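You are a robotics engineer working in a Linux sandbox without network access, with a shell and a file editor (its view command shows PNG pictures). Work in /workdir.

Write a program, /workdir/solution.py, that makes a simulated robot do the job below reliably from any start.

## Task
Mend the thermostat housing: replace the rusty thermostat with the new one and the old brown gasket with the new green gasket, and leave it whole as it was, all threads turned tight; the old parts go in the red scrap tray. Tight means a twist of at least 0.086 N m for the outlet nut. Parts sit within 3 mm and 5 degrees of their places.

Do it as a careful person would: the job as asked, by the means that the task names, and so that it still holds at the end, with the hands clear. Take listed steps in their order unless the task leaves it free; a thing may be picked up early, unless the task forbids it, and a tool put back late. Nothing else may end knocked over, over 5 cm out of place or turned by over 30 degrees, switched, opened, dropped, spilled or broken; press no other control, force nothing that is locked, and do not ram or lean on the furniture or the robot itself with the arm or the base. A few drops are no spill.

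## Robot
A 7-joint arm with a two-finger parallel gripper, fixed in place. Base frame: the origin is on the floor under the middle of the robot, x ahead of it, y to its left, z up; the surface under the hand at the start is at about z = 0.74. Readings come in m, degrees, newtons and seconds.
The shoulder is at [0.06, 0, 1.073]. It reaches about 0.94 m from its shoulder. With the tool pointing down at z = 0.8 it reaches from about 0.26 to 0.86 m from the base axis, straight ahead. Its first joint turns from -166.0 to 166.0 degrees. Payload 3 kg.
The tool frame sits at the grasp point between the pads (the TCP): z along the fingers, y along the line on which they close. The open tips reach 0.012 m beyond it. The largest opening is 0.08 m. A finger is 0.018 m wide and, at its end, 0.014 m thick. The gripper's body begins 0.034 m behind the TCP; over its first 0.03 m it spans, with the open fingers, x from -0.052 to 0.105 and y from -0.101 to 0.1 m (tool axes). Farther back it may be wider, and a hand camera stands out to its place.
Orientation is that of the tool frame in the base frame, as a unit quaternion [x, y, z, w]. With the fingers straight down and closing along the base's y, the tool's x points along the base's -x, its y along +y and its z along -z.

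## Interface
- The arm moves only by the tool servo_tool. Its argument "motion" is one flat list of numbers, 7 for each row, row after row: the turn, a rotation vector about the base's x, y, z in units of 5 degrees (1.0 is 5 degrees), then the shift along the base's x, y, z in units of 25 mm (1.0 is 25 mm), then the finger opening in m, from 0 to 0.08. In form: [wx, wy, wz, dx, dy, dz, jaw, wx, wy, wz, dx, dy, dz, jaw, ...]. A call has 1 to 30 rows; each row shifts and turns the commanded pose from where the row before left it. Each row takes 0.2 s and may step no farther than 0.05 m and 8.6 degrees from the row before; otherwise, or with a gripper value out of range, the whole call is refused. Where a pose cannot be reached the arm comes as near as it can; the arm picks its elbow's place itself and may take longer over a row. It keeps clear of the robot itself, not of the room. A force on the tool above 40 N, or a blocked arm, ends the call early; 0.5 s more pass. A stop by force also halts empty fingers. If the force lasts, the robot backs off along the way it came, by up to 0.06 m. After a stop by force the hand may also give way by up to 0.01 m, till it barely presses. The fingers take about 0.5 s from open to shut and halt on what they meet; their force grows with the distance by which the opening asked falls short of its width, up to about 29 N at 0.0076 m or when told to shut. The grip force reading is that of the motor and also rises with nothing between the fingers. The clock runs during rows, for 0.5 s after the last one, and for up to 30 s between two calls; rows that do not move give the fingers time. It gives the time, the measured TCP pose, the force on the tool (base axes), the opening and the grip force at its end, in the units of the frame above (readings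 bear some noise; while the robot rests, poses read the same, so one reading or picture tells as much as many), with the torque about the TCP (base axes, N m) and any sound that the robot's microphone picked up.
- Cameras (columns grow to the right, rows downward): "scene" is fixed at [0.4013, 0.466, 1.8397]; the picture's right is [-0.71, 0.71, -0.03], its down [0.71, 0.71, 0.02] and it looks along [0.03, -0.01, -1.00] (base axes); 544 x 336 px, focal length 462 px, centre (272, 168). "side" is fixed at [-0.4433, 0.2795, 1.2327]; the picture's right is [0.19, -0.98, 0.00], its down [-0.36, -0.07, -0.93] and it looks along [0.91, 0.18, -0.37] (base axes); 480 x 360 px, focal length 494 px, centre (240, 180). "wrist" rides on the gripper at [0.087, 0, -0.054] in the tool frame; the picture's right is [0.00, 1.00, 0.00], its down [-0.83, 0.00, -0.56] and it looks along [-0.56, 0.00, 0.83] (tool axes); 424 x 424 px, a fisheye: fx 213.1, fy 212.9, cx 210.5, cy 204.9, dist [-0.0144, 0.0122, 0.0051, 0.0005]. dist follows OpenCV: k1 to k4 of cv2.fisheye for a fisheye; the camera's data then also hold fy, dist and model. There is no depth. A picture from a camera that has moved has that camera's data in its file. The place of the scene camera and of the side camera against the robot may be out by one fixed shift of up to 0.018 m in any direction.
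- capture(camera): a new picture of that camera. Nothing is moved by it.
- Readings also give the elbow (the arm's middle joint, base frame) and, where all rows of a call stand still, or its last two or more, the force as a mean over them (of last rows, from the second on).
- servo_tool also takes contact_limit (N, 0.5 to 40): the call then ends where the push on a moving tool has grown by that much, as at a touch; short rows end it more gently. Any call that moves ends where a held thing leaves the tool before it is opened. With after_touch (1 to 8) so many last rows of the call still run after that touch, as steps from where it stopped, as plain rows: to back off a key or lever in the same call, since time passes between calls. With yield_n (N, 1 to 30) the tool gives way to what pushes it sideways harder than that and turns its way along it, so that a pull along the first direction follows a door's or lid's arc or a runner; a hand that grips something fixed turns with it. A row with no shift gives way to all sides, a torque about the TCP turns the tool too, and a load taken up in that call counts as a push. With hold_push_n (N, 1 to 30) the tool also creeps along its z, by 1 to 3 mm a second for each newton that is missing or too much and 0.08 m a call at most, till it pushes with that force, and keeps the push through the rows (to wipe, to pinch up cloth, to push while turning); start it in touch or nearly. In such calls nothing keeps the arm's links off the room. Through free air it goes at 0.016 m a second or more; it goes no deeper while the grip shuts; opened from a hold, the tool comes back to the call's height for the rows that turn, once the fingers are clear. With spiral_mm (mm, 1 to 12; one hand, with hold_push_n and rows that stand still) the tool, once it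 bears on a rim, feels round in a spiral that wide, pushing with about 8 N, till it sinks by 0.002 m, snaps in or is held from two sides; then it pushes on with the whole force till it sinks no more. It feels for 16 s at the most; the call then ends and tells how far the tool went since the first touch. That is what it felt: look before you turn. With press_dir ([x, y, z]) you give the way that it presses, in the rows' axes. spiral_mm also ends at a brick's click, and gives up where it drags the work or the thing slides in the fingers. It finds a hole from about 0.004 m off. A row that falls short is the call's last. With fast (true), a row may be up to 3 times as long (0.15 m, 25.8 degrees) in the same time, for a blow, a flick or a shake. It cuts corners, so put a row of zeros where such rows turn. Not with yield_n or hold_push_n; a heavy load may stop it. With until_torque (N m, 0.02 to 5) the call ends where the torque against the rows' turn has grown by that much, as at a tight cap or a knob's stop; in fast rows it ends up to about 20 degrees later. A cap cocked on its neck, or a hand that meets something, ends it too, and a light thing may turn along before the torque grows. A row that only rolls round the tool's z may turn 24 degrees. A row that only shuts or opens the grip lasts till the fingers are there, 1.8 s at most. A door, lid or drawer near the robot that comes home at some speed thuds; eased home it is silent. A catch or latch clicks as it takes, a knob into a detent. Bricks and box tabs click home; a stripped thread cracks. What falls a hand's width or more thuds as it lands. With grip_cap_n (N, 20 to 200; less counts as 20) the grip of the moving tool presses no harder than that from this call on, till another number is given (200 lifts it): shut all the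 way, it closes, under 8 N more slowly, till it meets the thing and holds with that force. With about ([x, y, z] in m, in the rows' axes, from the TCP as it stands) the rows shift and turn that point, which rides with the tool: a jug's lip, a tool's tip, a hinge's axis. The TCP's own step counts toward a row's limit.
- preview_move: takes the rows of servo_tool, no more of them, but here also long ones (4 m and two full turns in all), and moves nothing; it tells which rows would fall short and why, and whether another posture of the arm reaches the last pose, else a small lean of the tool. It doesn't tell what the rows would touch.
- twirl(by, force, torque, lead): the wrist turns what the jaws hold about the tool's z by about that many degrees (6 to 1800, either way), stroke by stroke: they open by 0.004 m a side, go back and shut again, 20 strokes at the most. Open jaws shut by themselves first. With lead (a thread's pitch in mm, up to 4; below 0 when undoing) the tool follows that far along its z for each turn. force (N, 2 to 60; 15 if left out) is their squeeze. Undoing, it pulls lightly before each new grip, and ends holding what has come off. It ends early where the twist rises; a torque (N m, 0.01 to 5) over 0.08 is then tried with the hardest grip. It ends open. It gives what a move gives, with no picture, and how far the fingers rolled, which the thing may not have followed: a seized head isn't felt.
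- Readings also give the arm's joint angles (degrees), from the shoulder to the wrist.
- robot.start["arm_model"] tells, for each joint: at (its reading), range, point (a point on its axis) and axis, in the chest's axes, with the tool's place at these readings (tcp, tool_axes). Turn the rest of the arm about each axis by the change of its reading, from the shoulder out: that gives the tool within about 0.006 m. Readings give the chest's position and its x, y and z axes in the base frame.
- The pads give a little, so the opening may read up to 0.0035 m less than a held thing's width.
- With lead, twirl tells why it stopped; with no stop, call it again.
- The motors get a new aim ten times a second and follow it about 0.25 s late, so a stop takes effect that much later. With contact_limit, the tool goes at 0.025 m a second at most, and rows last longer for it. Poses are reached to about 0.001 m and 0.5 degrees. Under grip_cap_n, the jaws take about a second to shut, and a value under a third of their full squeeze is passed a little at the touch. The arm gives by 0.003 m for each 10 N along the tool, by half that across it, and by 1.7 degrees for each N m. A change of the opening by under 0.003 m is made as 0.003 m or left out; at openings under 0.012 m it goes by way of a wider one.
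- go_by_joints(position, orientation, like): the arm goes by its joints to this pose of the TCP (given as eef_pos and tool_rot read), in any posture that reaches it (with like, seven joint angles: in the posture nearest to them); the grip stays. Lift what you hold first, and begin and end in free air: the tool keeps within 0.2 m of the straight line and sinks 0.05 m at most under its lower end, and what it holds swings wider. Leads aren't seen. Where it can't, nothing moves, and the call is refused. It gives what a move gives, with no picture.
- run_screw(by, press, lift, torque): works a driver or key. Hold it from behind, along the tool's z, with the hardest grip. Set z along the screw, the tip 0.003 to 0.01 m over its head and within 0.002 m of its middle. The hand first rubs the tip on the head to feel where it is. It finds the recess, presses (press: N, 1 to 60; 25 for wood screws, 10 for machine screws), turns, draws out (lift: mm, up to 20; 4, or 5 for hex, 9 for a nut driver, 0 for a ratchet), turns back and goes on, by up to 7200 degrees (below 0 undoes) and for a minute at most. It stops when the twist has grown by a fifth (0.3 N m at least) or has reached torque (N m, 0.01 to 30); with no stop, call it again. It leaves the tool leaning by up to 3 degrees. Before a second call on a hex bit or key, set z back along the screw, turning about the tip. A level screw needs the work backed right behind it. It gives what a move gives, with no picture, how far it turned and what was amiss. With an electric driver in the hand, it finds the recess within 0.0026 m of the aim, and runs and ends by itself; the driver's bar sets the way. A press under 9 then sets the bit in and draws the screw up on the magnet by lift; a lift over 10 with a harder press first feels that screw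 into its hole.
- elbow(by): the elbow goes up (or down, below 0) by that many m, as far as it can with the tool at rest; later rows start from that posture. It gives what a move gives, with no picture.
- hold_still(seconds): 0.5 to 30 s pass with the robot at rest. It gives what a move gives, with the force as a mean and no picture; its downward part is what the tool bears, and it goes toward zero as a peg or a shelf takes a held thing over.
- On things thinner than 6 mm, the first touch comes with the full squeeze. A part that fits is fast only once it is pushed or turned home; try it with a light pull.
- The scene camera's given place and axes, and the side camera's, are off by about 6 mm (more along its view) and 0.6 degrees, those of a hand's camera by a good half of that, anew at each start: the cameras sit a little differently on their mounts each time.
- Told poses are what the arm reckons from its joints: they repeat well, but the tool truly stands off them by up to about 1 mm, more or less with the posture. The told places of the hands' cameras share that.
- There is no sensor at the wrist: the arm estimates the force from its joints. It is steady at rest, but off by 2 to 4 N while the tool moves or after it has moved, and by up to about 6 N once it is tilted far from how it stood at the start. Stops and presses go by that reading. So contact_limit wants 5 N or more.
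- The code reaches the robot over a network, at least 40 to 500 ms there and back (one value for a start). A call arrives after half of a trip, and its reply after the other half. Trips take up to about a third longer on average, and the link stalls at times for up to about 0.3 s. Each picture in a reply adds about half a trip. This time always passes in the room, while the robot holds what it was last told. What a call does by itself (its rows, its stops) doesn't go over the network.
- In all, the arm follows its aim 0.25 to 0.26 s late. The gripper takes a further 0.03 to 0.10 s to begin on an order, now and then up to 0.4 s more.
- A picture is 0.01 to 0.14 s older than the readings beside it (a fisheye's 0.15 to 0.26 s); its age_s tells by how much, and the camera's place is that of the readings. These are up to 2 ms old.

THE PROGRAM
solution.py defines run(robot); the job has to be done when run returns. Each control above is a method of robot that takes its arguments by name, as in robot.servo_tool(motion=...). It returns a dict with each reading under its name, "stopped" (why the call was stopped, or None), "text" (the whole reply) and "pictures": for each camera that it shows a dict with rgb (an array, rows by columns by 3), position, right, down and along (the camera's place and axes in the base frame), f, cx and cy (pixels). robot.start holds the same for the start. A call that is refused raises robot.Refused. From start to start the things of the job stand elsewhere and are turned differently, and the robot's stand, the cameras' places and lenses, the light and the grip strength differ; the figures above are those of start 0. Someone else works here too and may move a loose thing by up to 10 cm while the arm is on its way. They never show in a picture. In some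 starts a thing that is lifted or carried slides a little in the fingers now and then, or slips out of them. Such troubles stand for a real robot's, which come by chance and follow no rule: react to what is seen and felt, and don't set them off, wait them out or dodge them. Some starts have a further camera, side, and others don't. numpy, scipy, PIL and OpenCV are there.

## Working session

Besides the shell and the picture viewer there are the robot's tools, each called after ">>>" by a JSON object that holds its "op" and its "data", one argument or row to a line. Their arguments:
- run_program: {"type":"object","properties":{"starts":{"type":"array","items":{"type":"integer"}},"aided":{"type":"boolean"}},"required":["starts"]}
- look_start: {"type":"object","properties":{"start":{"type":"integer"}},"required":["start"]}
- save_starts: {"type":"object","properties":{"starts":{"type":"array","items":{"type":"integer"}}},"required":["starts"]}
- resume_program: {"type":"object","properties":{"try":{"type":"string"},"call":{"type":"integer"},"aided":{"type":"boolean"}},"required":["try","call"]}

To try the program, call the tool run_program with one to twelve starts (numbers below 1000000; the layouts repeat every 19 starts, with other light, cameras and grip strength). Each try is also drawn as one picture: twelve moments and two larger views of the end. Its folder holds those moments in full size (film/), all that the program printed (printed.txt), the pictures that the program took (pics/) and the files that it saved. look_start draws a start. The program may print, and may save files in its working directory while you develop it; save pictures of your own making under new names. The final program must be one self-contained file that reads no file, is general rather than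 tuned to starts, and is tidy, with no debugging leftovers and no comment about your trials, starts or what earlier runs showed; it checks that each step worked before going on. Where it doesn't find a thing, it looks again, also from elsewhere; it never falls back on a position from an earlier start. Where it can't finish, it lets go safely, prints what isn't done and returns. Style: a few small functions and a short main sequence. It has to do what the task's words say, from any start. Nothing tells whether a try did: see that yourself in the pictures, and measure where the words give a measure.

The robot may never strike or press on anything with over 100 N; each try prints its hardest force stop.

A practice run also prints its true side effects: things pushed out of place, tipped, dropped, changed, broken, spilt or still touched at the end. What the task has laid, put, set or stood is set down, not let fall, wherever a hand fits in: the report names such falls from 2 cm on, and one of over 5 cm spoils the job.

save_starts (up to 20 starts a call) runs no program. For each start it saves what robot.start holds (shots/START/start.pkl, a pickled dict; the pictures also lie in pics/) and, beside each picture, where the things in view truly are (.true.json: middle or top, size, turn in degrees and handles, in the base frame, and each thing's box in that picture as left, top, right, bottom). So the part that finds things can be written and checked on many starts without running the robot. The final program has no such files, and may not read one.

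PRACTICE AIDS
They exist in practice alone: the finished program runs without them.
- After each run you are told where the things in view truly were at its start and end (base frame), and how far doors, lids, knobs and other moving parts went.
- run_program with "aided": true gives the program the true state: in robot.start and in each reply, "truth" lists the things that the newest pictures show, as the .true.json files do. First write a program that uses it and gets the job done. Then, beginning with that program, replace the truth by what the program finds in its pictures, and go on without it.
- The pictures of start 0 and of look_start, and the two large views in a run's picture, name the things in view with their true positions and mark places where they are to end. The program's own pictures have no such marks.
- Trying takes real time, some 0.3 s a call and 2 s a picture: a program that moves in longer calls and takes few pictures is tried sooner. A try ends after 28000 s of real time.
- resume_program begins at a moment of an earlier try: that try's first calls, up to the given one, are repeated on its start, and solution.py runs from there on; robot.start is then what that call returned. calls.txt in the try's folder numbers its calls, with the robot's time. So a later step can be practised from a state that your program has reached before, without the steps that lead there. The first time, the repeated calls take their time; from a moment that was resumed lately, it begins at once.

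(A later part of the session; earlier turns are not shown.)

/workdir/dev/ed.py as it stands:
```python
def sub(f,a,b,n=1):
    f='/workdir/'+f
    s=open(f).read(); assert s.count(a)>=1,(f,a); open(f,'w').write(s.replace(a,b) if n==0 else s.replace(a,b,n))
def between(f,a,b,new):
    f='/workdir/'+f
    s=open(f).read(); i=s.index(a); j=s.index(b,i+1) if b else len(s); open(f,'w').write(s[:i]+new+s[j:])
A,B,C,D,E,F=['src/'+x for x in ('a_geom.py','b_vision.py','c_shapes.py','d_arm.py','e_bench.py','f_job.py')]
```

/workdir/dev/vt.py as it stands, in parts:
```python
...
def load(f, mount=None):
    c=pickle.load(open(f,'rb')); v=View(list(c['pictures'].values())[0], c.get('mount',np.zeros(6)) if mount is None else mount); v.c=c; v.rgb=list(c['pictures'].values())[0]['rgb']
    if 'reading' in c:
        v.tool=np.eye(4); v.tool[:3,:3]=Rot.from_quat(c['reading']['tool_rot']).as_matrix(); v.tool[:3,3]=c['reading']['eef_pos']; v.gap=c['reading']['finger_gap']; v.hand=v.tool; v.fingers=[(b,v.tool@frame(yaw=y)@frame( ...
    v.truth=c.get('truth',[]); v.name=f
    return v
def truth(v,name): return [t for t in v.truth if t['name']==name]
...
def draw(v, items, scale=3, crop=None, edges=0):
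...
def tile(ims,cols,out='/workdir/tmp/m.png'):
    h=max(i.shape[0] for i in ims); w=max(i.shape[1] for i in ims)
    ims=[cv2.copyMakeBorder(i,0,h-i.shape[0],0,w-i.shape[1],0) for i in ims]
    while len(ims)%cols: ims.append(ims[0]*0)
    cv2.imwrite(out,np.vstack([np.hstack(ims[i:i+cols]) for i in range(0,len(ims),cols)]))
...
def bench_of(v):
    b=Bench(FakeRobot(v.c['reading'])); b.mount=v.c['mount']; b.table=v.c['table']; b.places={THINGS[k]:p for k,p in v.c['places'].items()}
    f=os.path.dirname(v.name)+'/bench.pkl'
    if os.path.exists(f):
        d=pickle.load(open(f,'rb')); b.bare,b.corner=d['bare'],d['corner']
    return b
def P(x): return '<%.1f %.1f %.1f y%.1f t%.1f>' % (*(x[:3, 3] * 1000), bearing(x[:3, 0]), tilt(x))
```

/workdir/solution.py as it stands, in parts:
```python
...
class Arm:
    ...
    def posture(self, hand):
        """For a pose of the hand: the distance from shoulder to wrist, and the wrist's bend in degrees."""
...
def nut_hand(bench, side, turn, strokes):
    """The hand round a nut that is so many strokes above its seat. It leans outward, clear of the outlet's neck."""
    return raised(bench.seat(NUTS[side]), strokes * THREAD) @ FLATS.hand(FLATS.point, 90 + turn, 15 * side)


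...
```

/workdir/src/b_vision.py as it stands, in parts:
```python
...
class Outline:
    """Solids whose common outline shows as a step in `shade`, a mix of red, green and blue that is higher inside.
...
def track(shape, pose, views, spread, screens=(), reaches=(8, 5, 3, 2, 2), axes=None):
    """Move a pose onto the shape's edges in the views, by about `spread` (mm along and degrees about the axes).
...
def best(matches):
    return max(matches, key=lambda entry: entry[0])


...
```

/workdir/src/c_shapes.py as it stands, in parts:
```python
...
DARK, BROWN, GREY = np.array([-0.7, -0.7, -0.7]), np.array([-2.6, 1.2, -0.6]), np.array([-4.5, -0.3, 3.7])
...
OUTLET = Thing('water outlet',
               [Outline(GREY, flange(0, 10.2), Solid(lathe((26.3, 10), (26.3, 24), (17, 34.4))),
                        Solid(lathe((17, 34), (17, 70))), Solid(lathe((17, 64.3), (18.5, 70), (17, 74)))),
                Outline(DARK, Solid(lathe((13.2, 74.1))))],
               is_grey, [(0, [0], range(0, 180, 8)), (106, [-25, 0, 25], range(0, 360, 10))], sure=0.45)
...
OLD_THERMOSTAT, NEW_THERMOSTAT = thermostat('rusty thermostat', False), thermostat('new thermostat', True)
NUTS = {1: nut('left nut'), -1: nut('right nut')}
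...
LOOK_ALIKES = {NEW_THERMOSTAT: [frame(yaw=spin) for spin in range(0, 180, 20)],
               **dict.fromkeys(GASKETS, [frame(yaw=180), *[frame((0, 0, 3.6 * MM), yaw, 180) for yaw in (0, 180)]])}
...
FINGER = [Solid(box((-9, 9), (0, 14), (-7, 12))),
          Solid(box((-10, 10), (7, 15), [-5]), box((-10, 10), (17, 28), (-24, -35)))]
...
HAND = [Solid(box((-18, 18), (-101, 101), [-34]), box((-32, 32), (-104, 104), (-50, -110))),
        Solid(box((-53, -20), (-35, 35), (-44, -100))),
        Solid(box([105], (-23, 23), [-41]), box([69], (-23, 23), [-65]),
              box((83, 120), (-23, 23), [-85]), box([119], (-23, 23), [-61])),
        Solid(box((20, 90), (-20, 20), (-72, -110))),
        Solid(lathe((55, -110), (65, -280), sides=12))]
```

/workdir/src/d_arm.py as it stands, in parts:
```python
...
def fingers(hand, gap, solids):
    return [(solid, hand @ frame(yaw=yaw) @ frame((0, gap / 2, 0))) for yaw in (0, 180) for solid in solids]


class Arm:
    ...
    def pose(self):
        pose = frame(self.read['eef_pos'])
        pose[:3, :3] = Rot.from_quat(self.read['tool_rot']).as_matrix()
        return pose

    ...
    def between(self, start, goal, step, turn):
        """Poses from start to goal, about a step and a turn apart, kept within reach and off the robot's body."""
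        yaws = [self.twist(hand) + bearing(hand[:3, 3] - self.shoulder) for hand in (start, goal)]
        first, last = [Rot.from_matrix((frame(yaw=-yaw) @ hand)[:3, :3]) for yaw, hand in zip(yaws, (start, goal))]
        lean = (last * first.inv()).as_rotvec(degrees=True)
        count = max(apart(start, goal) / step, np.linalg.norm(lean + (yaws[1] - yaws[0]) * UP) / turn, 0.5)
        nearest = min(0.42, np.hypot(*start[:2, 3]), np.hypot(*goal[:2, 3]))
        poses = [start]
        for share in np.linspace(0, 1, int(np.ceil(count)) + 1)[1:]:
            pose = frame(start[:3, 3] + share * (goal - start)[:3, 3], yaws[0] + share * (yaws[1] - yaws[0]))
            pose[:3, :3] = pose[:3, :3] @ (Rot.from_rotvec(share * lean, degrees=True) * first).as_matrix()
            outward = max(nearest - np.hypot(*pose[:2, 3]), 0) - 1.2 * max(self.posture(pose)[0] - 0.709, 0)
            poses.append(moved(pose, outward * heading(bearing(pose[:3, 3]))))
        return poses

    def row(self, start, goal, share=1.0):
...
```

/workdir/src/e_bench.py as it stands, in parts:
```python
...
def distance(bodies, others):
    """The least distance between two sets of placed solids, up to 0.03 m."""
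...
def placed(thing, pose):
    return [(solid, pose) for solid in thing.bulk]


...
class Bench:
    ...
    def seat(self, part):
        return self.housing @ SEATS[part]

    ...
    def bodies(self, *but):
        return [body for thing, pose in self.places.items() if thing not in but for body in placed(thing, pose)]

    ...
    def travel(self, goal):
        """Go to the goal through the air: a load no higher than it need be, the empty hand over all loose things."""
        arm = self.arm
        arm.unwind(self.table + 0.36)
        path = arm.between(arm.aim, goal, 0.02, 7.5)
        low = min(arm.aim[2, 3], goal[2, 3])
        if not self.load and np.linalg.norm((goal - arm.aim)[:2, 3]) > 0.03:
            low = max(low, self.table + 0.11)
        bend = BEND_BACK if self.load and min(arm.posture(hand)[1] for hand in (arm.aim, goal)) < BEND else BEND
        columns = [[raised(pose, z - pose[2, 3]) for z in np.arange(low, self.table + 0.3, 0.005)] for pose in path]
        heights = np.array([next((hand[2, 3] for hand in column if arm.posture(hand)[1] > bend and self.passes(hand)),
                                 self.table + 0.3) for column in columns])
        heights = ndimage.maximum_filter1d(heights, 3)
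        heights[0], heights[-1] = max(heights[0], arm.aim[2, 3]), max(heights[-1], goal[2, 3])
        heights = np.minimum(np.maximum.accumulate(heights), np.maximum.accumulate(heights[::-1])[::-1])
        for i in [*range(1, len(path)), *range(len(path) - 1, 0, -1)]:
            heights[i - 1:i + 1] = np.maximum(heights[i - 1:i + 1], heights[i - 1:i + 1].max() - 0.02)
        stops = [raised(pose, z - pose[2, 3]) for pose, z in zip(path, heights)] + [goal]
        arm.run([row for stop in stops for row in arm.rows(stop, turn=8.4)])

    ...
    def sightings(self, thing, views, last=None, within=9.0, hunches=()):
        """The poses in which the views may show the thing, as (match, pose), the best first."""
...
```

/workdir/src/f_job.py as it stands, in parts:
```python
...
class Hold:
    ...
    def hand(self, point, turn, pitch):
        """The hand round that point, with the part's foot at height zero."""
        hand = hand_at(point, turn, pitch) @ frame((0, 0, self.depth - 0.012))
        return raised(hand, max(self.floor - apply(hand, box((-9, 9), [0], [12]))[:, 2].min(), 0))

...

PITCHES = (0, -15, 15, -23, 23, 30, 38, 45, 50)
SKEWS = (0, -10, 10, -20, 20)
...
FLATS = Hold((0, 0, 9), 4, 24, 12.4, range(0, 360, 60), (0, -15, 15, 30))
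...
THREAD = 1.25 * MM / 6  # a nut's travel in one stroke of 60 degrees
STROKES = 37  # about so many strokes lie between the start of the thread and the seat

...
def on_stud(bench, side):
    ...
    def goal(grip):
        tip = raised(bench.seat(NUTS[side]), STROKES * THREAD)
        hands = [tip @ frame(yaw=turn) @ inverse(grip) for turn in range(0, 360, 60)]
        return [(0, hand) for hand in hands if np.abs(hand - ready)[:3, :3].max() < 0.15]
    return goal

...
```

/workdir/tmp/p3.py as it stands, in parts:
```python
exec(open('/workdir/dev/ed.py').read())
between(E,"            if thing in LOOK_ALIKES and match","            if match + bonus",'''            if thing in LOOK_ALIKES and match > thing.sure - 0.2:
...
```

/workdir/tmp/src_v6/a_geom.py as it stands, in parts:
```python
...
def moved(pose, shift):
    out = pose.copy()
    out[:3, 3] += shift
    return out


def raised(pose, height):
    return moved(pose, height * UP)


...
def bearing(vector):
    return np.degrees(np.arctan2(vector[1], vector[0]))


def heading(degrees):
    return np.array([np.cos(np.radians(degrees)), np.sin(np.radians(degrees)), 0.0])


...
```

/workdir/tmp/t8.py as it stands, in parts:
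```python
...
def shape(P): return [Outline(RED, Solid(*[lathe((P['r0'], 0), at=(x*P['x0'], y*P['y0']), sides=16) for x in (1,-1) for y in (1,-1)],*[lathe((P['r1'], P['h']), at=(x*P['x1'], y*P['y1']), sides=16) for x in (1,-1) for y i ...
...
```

View /workdir/tmp/m.png

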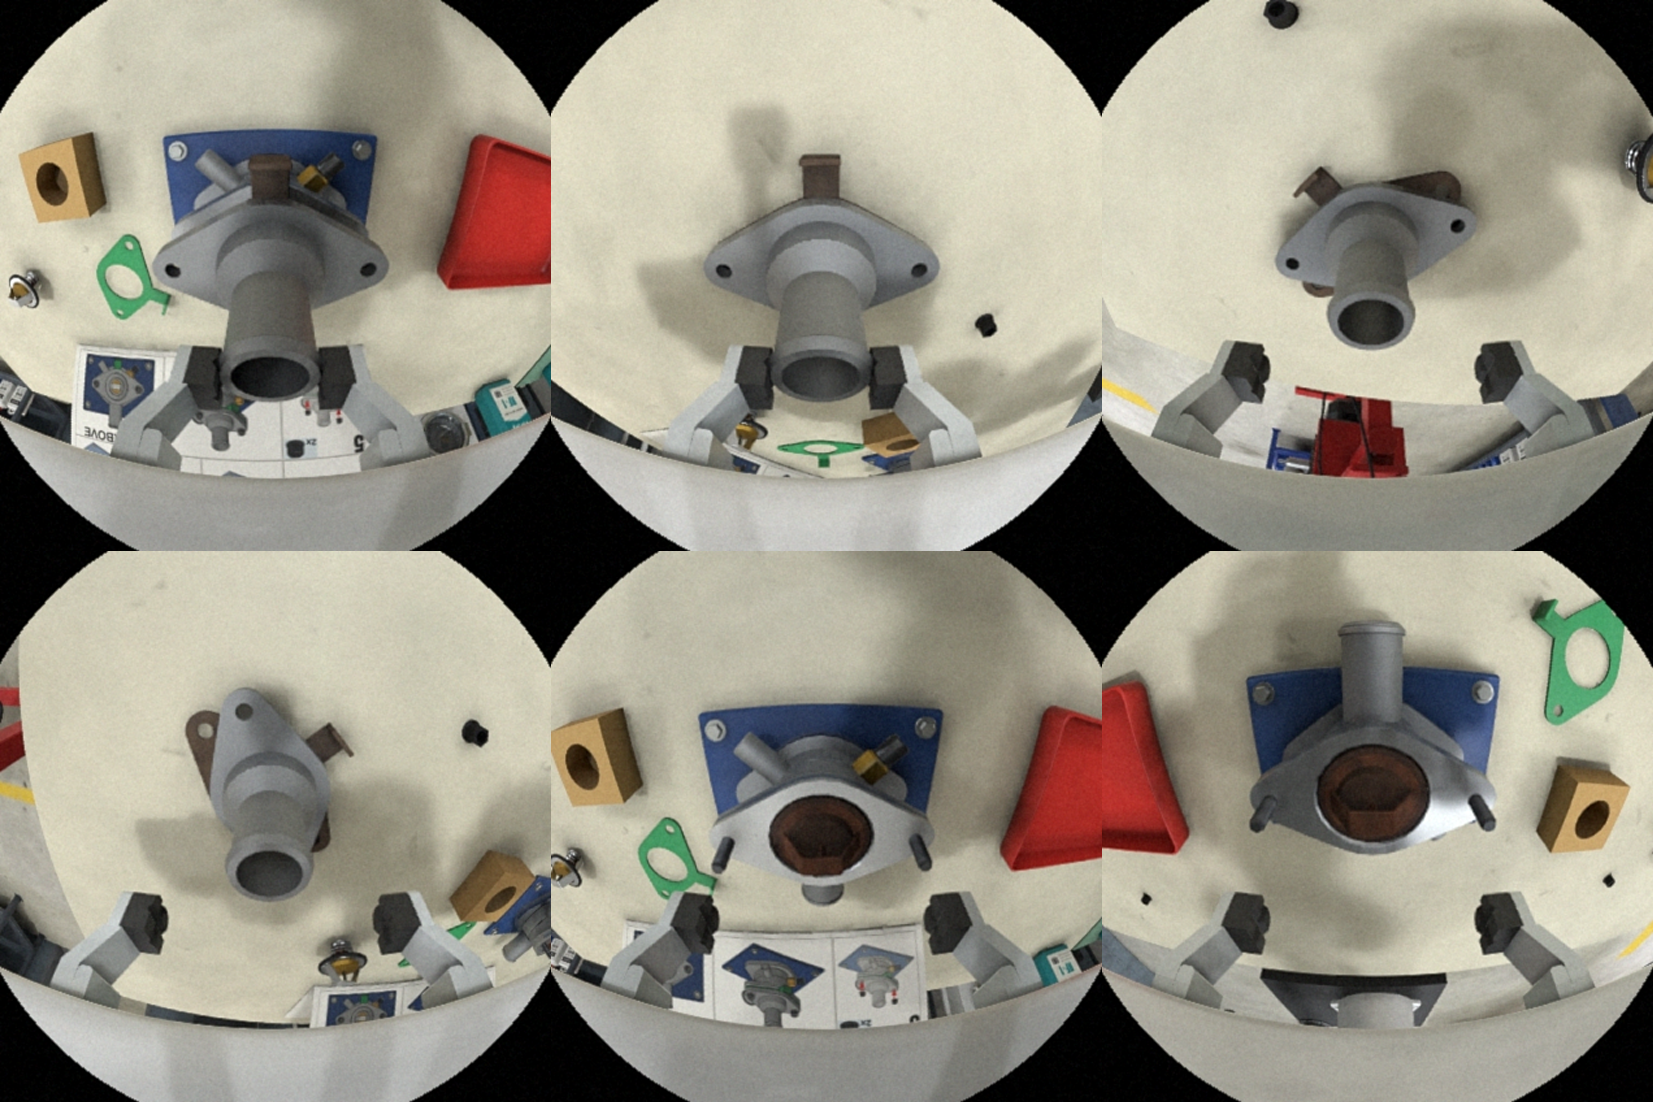

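```bash
cd /workdir && ls runs | grep -E "_start(2|21|40)$"; for r in 032_start40 015_start2 024_start21; do [ -d runs/$r ] && { echo == $r; grep -E "stop:|\.stroke|! unscrew" runs/$r/log.txt | sed -e 's/  */ /g' | cut -c1-150 | awk 'NR<=7'; }; done; sed -n '36,44p;88,95p' runs/033_start40/calls.txt | cut -c1-220; ls runs/033_start40/film
```

```text
011_start2
012_start2
013_start2
014_start2
015_start2
016_start21
032_start40
033_start40
== 032_start40
 46 118.9 .stroke 0 [0.0125] e0 [ 0.6 -0.7 -0.4] e1 [ 6.4 -2.2 0.1] gap 0.0125 F [13.9, -0.8, 0.7] J7 -79.0
 48 122.9 .stroke 1 [0.0125] e0 [0.1 1.1 0.5] e1 [ 7.4 -2.2 1.5] gap 0.0125 F [15.5, 1.4, 0.2] J7 -79.3
 50 127.1 .stroke 2 [0.0125] e0 [ 1. -0.6 0.3] e1 [ 6.9 -2.1 1.3] gap 0.0125 F [14.7, -1.3, 1.9] J7 -78.9
 52 131.2 .stroke 3 [0.0125] e0 [0.2 1.1 0.1] e1 [ 6.8 -2. 1. ] gap 0.0125 F [15.6, 2.8, 1.5] J7 -78.9
 54 135.1 .stroke 4 [0.0127] e0 [ 0.9 -0.5 0. ] e1 [ 6.2 -1.8 0. ] gap 0.0127 F [17.2, 3.2, 0.6] J7 -78.9
 56 139.2 .stroke 5 [0.0125] e0 [0.2 0.1 0.3] e1 [ 6.4 -1.9 1.4] gap 0.0125 F [16.8, 1.4, 0.8] J7 -79.7
 58 143.3 .stroke 6 [0.0127] e0 [ 0.9 -1.6 -0.3] e1 [ 6. -1.8 -0.2] gap 0.0127 F [15.4, 0.1, 1.0] J7 -79.3
== 015_start2
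 46 101.2 .stroke 0 [0.0125] e0 [0. 0.9 0.2] e1 [0.6 0.2 0.3] gap 0.0125 F [3.7, 4.7, -0.5] J7 -88.9
 48 105.3 .stroke 1 [0.0125] e0 [-0.2 0.2 0.3] e1 [ 0.8 -0.1 -0.2] gap 0.0125 F [3.4, 4.3, -0.2] J7 -89.1
 50 109.4 .stroke 2 [0.0125] e0 [-0.8 -0.6 -0.4] e1 [ 0. 0.3 -0.7] gap 0.0125 F [-0.2, 2.7, 0.5] J7 -89.1
 52 113.5 .stroke 3 [0.0125] e0 [ 0.6 -0.5 -0.2] e1 [-0.5 0.2 0.2] gap 0.0125 F [0.1, 1.3, 1.4] J7 -88.5
 54 117.4 .stroke 4 [0.0121] e0 [-0.4 -0.3 -0.6] e1 [-0.8 0.4 1.8] gap 0.0121 F [-3.0, 0.0, 4.0] J7 -89.4
 56 121.8 .stroke 5 [0.0125] e0 [-0.4 0.2 0.3] e1 [0.2 0. 0.3] gap 0.0125 F [-1.9, -0.1, -0.1] J7 -89.2
 58 125.7 .stroke 6 [0.0123] e0 [0.7 0.6 0.3] e1 [0.2 0.3 0.7] gap 0.0123 F [-0.5, -0.5, 0.6] J7 -89.4
36 106.2 s servo_tool
37 107.2 s servo_tool
38 108.1 s servo_tool
39 109.0 s servo_tool
40 109.9 s servo_tool
41 111.8 s servo_tool
42 113.0 s servo_tool
43 114.7 s servo_tool
44 116.0 s servo_tool
88 194.2 s servo_tool
89 195.1 s servo_tool
90 196.2 s servo_tool
91 197.2 s servo_tool
92 198.1 s servo_tool
93 200.0 s servo_tool
94 202.4 s servo_tool
95 204.3 s servo_tool
00_0s.png
01_24s.png
02_42s.png
03_96s.png
04_121s.png
05_155s.png
06_186s.png
07_233s.png
08_278s.png
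09_345s.png
10_405s.png
11_494s.png
```

View /workdir/runs/033_start40/film.png

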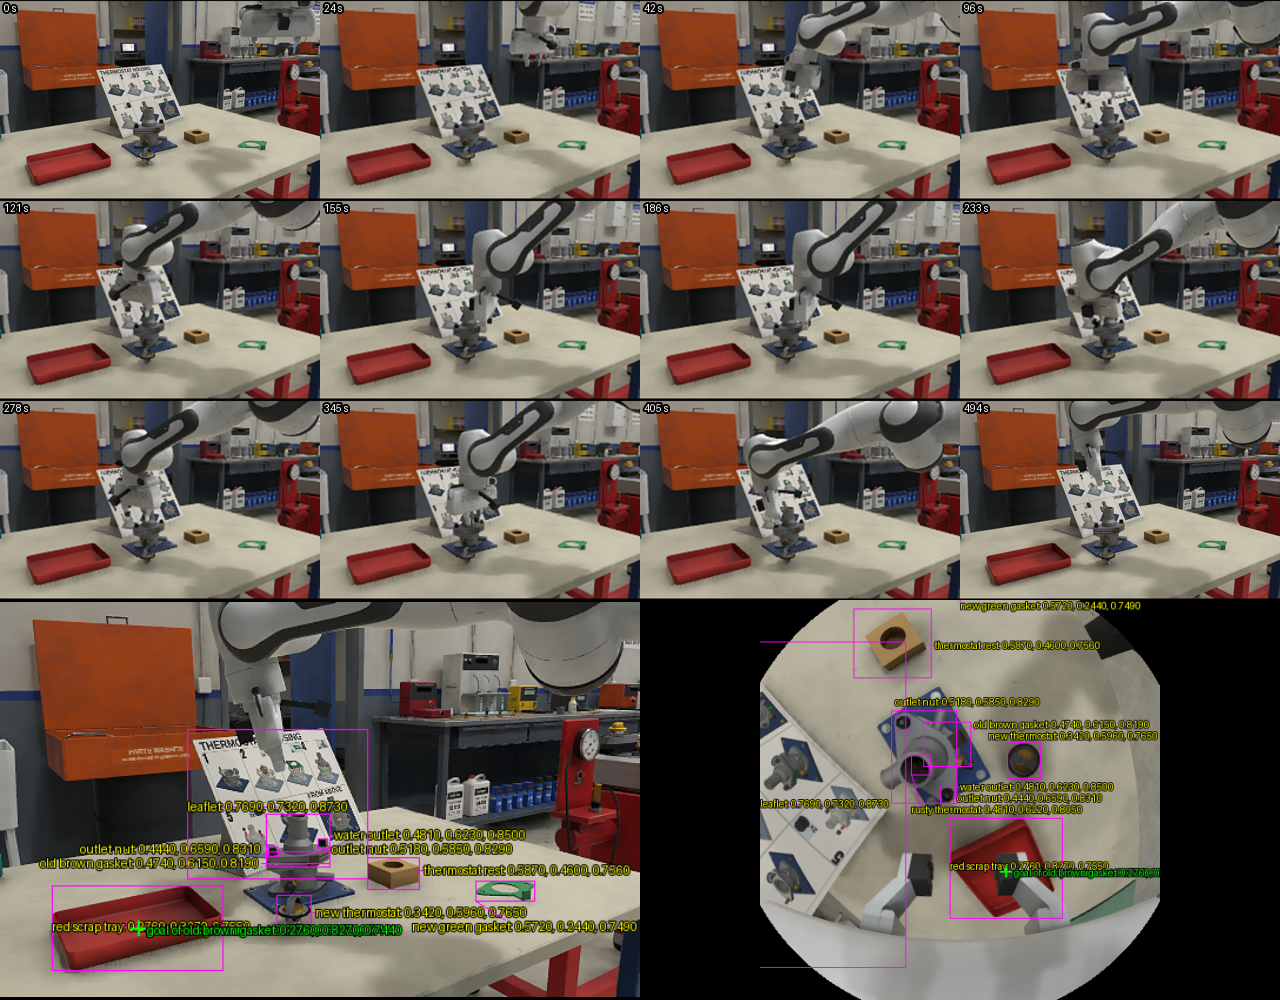

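```bash
cd /workdir && cat > tmp/q2.py <<'E'
exec(open('/workdir/dev/vt.py').read())
seen=set()
for r in sorted(glob.glob('runs/01[56]_*')+glob.glob('runs/033_*')+glob.glob('runs/024_*')):
    n=int(r.split('start')[1])%19
    if n in seen or not os.path.exists(r+'/v10.pkl'): continue
    seen.add(n); be=bench_of(load(r+'/v10.pkl'))
    o=[]
    for side in (1,-1):
        ps=np.array([be.arm.posture(nut_hand(be,side,t,s)) for t in (-30,0,30) for s in (0,37)]); o.append((ps[:,0].max().round(4),ps[:,1].min().round(0)))
    print(n,P(be.housing),o)
    if n==2:
        for t in (-30,0,30): print('   ',t,[be.arm.posture(nut_hand(be,1,t,s))[0].round(4) for s in (0,37)])
print(be.arm.shoulder)
E
python tmp/q2.py | sed 's/np.float64//g'; grep -n -A4 "^def nut_hand" runs/015_start2/solution.py runs/016_start21/solution.py | cut -c1-200; grep -E "stop:|\.stroke" runs/016_start21/log.txt | sed -e 's/  */ /g' | cut -c1-150 | head -3; grep -n "0.709" runs/015_start2/solution.py runs/016_start21/solution.py | cut -c1-100
```

```text
1 <629.9 -50.4 739.8 y-0.1 t0.0> [((0.513), (22.0)), ((0.5296), (27.0))]
10 <445.9 516.6 740.2 y45.1 t0.0> [((0.6066), (35.0)), ((0.579), (28.0))]
11 <445.1 516.0 739.9 y45.1 t0.0> [((0.6056), (35.0)), ((0.5781), (28.0))]
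12 <629.6 150.4 739.7 y-0.0 t0.0> [((0.5617), (33.0)), ((0.5125), (20.0))]
17 <409.9 623.1 740.9 y45.0 t0.0> [((0.6871), (48.0)), ((0.6345), (32.0))]
2 <480.8 622.0 739.7 y44.9 t0.0> [((0.7165), (51.0)), ((0.6792), (39.0))]
    -30 [(0.7165), (0.7163)]
    0 [(0.6916), (0.6913)]
    30 [(0.6634), (0.6631)]
3 <586.5 516.2 740.0 y45.0 t0.0> [((0.6837), (42.0)), ((0.6855), (43.0))]
4 <445.8 516.0 740.1 y45.0 t0.0> [((0.6061), (35.0)), ((0.5784), (28.0))]
6 <445.8 516.1 740.2 y45.0 t0.0> [((0.6063), (35.0)), ((0.5785), (28.0))]
7 <579.8 0.1 739.6 y-0.1 t0.0> [((0.4702), (20.0)), ((0.4697), (20.0))]
8 <580.0 0.2 739.7 y0.0 t0.0> [((0.4704), (20.0)), ((0.4703), (20.0))]
9 <516.2 445.1 740.2 y45.0 t0.0> [((0.5847), (30.0)), ((0.5869), (31.0))]
13 <446.0 516.0 739.6 y45.0 t0.0> [((0.6062), (35.0)), ((0.5785), (28.0))]
14 <480.4 551.3 739.7 y45.0 t0.0> [((0.6539), (41.0)), ((0.6279), (33.0))]
15 <445.6 516.1 739.9 y45.0 t0.0> [((0.6061), (35.0)), ((0.5783), (28.0))]
16 <445.4 515.6 739.7 y44.9 t0.0> [((0.6056), (35.0)), ((0.5777), (27.0))]
0 <480.7 480.6 739.7 y45.0 t0.0> [((0.5936), (33.0)), ((0.5808), (29.0))]
5 <410.0 551.2 739.7 y45.0 t0.0> [((0.6215), (38.0)), ((0.5792), (26.0))]
18 <630.5 -49.8 740.3 y-0.0 t0.0> [((0.5134), (22.0)), ((0.53), (27.0))]
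[0.06 0.   1.07]
runs/015_start2/solution.py:1253:def nut_hand(bench, side, turn, strokes):
runs/015_start2/solution.py-1254-    """The hand round a nut that is so many strokes above its seat. It leans outward, clear of the outlet's neck."""
runs/015_start2/solution.py-1255-    return raised(bench.seat(NUTS[side]), strokes * THREAD) @ FLATS.hand(FLATS.point, 90 + turn, 15 * side)
runs/015_start2/solution.py-1256-
runs/015_start2/solution.py-1257-
--
runs/016_start21/solution.py:1297:def nut_hand(bench, side, turn, strokes):
runs/016_start21/solution.py-1298-    """The hand round a nut that is so many strokes above its seat. It leans outward, clear of the outlet's neck."""
runs/016_start21/solution.py-1299-    return raised(bench.seat(NUTS[side]), strokes * THREAD) @ FLATS.hand(FLATS.point, 90 + turn, 15 * side)
runs/016_start21/solution.py-1300-
runs/016_start21/solution.py-1301-
 44 102.8 .stroke 0 [0.0122] e0 [-0.1 -0.1 -0. ] e1 [ 6.5 -1.7 -0.1] gap 0.0122 F [12.1, 3.6, 1.4] J7 -83.0
 46 107.0 .stroke 1 [0.0122] e0 [-0.2 -0.3 -0.4] e1 [ 6.7 -1.4 -0.2] gap 0.0122 F [12.7, 3.6, 1.5] J7 -83.7
 48 111.3 .stroke 2 [0.0122] e0 [-0.1 -0.2 0. ] e1 [ 7. -1.5 0.5] gap 0.0122 F [10.1, 1.5, 2.1] J7 -84.1
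runs/016_start21/solution.py:559:            poses.append(moved(pose, unit(self.shoulder - pose[:3, 
```

```bash
cd /workdir && cat > tmp/q3.py <<'E'
exec(open('/workdir/dev/vt.py').read())
be=bench_of(load('runs/033_start40/v10.pkl'))
for side in (1,-1):
  for lean in (15,13,12,11,10,8,6):
    o=[]
    for t in (-30,0,30):
        h=be.seat(NUTS[side])@FLATS.hand(FLATS.point,90+t,lean*side)
        o.append('%.4f body %.1f tips %.1f'%(be.arm.posture(h)[0],1000*distance([(s,h) for s in HAND],placed(OUTLET,be.seat(OUTLET))),1000*distance(fingers(h,0.024,FINGER),placed(OUTLET,be.seat(OUTLET)))))
    print(side,lean,o)
E
python tmp/q3.py; grep -c "out of reach" runs/015_start2/log.txt runs/014_start2/log.txt runs/013_start2/log.txt; grep -h "out of reach" runs/0[123]*/log.txt | sed -e 's/  */ /g' | cut -c1-230 | awk 'NR%12==1' | head -8
```

```text
1 15 ['0.7167 body 14.5 tips 3.5', '0.6918 body 18.5 tips 3.5', '0.6636 body 14.5 tips 3.5']
1 13 ['0.7110 body 12.4 tips 3.6', '0.6894 body 16.3 tips 3.5', '0.6649 body 12.4 tips 3.6']
1 12 ['0.7082 body 11.2 tips 3.6', '0.6882 body 15.3 tips 3.5', '0.6656 body 11.2 tips 3.6']
1 11 ['0.7054 body 10.0 tips 3.7', '0.6871 body 14.2 tips 3.6', '0.6664 body 10.0 tips 3.7']
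1 10 ['0.7026 body 8.9 tips 3.7', '0.6859 body 13.1 tips 3.6', '0.6671 body 8.9 tips 3.7']
1 8 ['0.6970 body 7.1 tips 3.8', '0.6837 body 11.1 tips 3.7', '0.6686 body 7.1 tips 3.8']
1 6 ['0.6915 body 5.1 tips 3.8', '0.6816 body 9.9 tips 3.8', '0.6702 body 5.1 tips 3.8']
-1 15 ['0.6260 body 6.7 tips 3.5', '0.6515 body 9.0 tips 3.5', '0.6795 body 6.7 tips 3.5']
-1 13 ['0.6296 body 5.5 tips 3.6', '0.6518 body 7.1 tips 3.5', '0.6761 body 5.5 tips 3.6']
-1 12 ['0.6314 body 4.7 tips 3.6', '0.6520 body 6.2 tips 3.5', '0.6745 body 4.7 tips 3.6']
-1 11 ['0.6333 body 3.9 tips 3.7', '0.6522 body 5.2 tips 3.6', '0.6728 body 3.9 tips 3.7']
-1 10 ['0.6352 body 3.1 tips 3.7', '0.6524 body 4.3 tips 3.6', '0.6712 body 3.1 tips 3.7']
-1 8 ['0.6391 body 1.6 tips 3.8', '0.6530 body 2.6 tips 3.7', '0.6680 body 1.6 tips 3.8']
-1 6 ['0.6432 body 0.1 tips 3.8', '0.6536 body 0.9 tips 3.8', '0.6648 body 0.1 tips 3.8']
runs/015_start2/log.txt:0
runs/014_start2/log.txt:0
runs/013_start2/log.txt:0
 268 463.1 stop: [0.4438, 0.0238, 0.8471] F [-0.3, 1.8, 0.1] gap 0.0801 out of reach, approached as far as the arm can: row 5 (row 5: joint 5, 6 at its end (1 is at the shoulder); short by 0.018 m and 1.0 degrees)
 323 567.0 stop: [0.4118, -0.1554, 0.8565] F [-0.5, 1.7, -0.9] gap 0.0801 out of reach, approached as far as the arm can: row 1 (row 1: joint 5, 6 at its end (1 is at the shoulder); short by 0.017 m and 0.0 degrees)
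 366 640.3 stop: [0.4264, -0.2872, 0.8527] F [0.2, 1.8, -1.3] gap 0.0801 out of reach, approached as far as the arm can: row 23 (row 23: joint 5, 6 at its end (1 is at the shoulder); short by 0.021 m and 1.0 degrees)
 406 702.5 stop: [0.4665, -0.3234, 0.8506] F [0.3, 1.8, -1.0] gap 0.0797 out of reach, approached as far as the arm can: row 24 (row 24: joint 5, 6 at its end (1 is at the shoulder); short by 0.02 m and 1.0 degrees)
 449 765.4 stop: [0.4729, -0.4128, 0.846] F [-0.1, 0.5, -0.9] gap 0.0797 out of reach, approached as far as the arm can: row 4 (row 4: joint 5, 6 at its end (1 is at the shoulder); short by 0.011 m and 3.0 degrees)
 482 792.4 stop: [0.6599, 0.499, 0.8512] F [1.0, 0.7, 0.9] gap 0.0159 out of reach, approached as far as the arm can: row 8 (row 8: the arm is stretched; short by 0.003 m and 4.0 degrees)
 548 888.3 stop: [0.6595, 0.4998, 0.8506] F [0.6, -0.7, 0.4] gap 0.0166 out of reach, approached as far as the arm can: row 8 (row 8: the arm is stretched; short by 0.005 m and 7.0 degrees)
1020 1966.7 stop: [0.5078, 0.4549, 0.9204] F [-0.3, 1.3, -0.1] gap 0.08 out of reach, approached as far as the arm can: row 6 (row 6: joint 1 at its end (1 is at the shoulder); short by 0.012 m and 1.0 degrees)
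```

```bash
cd /workdir && python - <<'E'
exec(open('dev/ed.py').read())
sub(D,'''"""Poses from start to goal, about a step and a turn apart, kept within reach and off the robot's body."""''','''"""Poses from start to goal, about a step and a turn apart and kept off the robot's body."""''')
sub(D,'''            outward = max(nearest - np.hypot(*pose[:2, 3]), 0) - 1.2 * max(self.posture(pose)[0] - 0.709, 0)
            poses.append(moved(pose, outward * heading(bearing(pose[:3, 3]))))
        return poses
''','''            poses.append(moved(pose, max(nearest - np.hypot(*pose[:2, 3]), 0) * heading(bearing(pose[:3, 3]))))
        return poses

    def within_reach(self, hand):
        """The pose, drawn toward the robot as far as the arm's length asks."""
        return moved(hand, -1.2 * max(self.posture(hand)[0] - 0.709, 0) * heading(bearing(hand[:3, 3])))
''')
sub(E,"path = arm.between(arm.aim, goal, 0.02, 7.5)","path = [arm.within_reach(pose) for pose in arm.between(arm.aim, goal, 0.02, 7.5)]")
sub(E,"stops = [raised(pose, z - pose[2, 3]) for pose, z in zip(path, heights)] + [goal]","stops = [arm.within_reach(raised(pose, z - pose[2, 3])) for pose, z in zip(path, heights)] + [goal]")
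sub(F,"PITCHES = (0, -15, 15, -23, 23, 30, 38, 45, 50)","PITCHES = (0, -15, 11, 17, -23, 23, 30, 38, 45, 50)")
sub(F,"FLATS.hand(FLATS.point, 90 + turn, 15 * side)","FLATS.hand(FLATS.point, 90 + turn, NUT_LEANS[side])")
sub(F,"STROKES = 37 ","NUT_LEANS = {1: 11, -1: -15}  # the hand's pitch at each nut, in degrees\nSTROKES = 37 ")
sub(F,'''        return [(0, hand) for hand in hands if np.abs(hand - ready)[:3, :3].max() < 0.15]
''','''        offs = [np.abs(hand - ready)[:3, :3].max() for hand in hands]
        return [(2 * off, hand) for off, hand in zip(offs, hands) if off < 0.15]
''')
E
awk '$1>=494' runs/033_start38/log.txt | grep -v look | sed -e 's/  */ /g' | cut -c1-210 | head; cat > tmp/q4.py <<'E'
exec(open('/workdir/dev/vt.py').read())
ims=[]
for i in (47,48,49,50,52,55,56,65,66):
    v=load(f'runs/033_start38/v{i}.pkl'); print(i,[(t['centre'],t['yaw'],t['tilt']) for t in truth(v,'new thermostat')]); ims.append(draw(v,[],1.2))
tile(ims,3)
E
python tmp/q4.py
```

```text
 494 1018.7 = sightings new_thermostat [v65 v66] <560.9 311.9 781.1 y-173.2 t132.0> 0.06 -> [[0.4768 <566.7 314.5 777.3 y-174.8 t137.0>] [0.4541 <567.2 311.9 777.0 y111.2 t136.3>] [0.4349 <566.7 314.6 777.3 y-1
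 494 1018.7 = inspect -> <566.7 314.5 777.3 y-174.8 t137.0> (30.9s)
 494 1018.7 = search -> <566.7 314.5 777.3 y-174.8 t137.0> (89.9s)
 494 1018.7 > fit new_thermostat
 495 1026.0 > inspect new_thermostat <566.7 314.5 777.3 y-174.8 t137.0> 0.15
 501 1034.0 = sightings new_thermostat [v67 v68] <566.7 314.5 777.3 y-174.8 t137.0> 0.06 -> [[0.4777 <566.9 313.9 777.5 y-174.3 t137.6>] [0.4534 <567.4 311.5 777.5 y-157.6 t137.3>] [0.32 <588.0 335.0 811.7 y89.
 501 1034.0 = inspect -> <566.9 313.9 777.5 y-174.3 t137.6> (7.3s)
 501 1034.0 = plan_pick new_thermostat -> None (0.1s)
 501 1034.0 = plan_pick new_thermostat -> None (0.2s)
 501 1034.0 = plan_pick new_thermostat -> None (4.0s)
47 [([0.286, 0.344, 0.763], 119.0, 61)]
48 [([0.286, 0.344, 0.763], 119.0, 61)]
49 [([0.286, 0.344, 0.763], 119.0, 61)]
50 [([0.286, 0.344, 0.763], 119.0, 61)]
52 [([0.353, 0.337, 0.763], 136.0, 61)]
55 [([0.353, 0.337, 0.763], 136.0, 61)]
56 [([0.353, 0.337, 0.763], 136.0, 61)]
65 [([0.353, 0.337, 0.763], 136.0, 61)]
66 [([0.353, 0.337, 0.763], 136.0, 61)]
```

View /workdir/tmp/m.png

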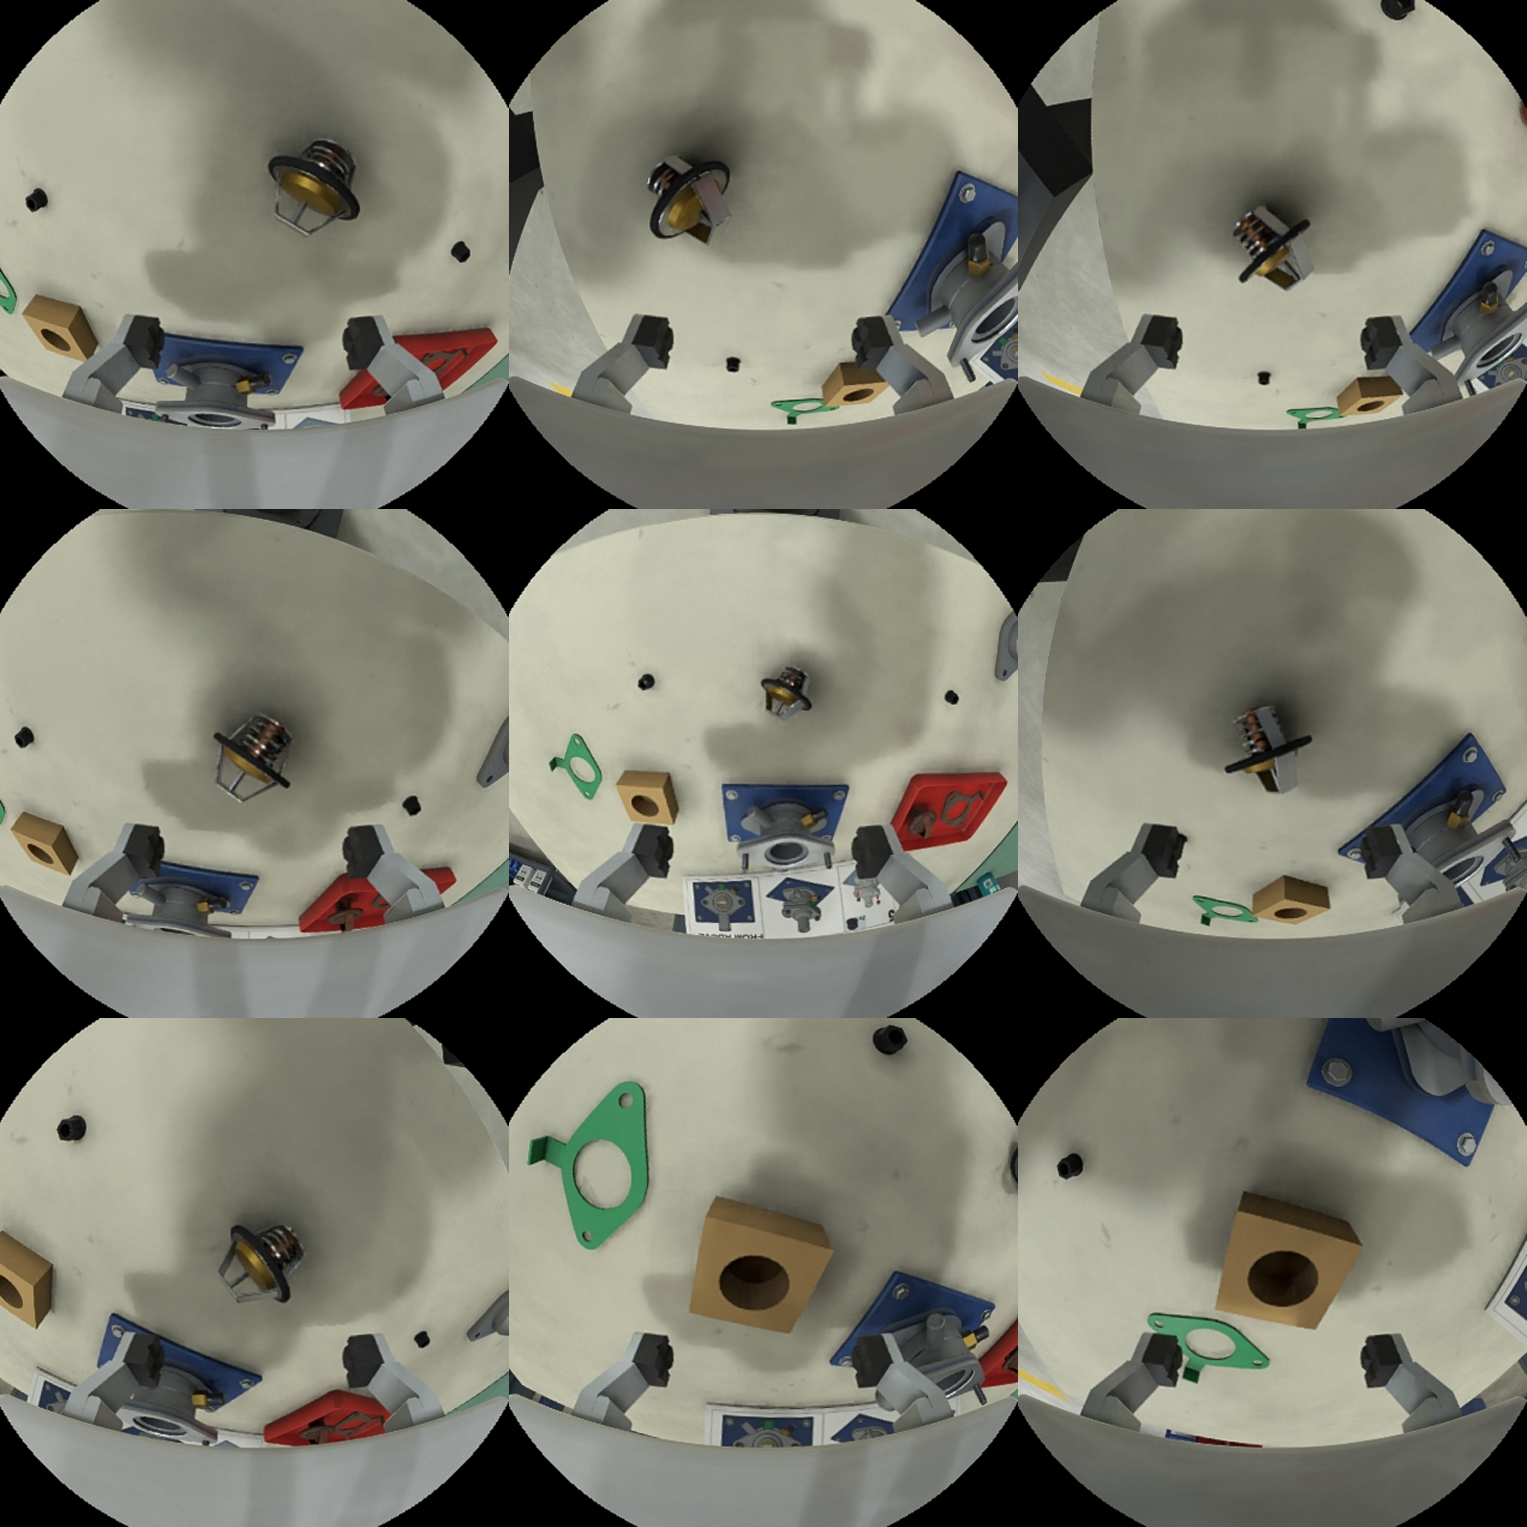

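```bash
cd /workdir && cat > tmp/q5.py <<'E'
exec(open('/workdir/dev/vt.py').read())
ims=[]
for r,a in (('033_start38',47),('033_start38',49),('033_start38',55)):
    vs=[load(f'runs/{r}/v{i}.pkl') for i in (a,a+1)]; be=bench_of(vs[1]); t=NEW_THERMOSTAT
    m,p=be.sightings(t,vs,be.places[t],0.06)[0]
    m,p=best([track(t.shape,p@o,vs,(1,1,2,3,3,10),be.bodies(t),(4,2,2)) for o in LOOK_ALIKES[t]]); print(m,P(p))
    sh=[*t.shape[:3],Outline(DARK,*t.shape[3].solids)]
    ims+=[draw(v,[(sh,p)],5,100,3) for v in vs]
tile(ims,3)
E
python tmp/q5.py
```

```text
0.4517589192239354 <264.9 338.1 749.8 y119.3 t60.1>
0.5008322058140391 <264.2 337.7 750.5 y134.6 t61.3>
0.46471559070323276 <330.2 331.9 750.5 y136.5 t60.6>
```

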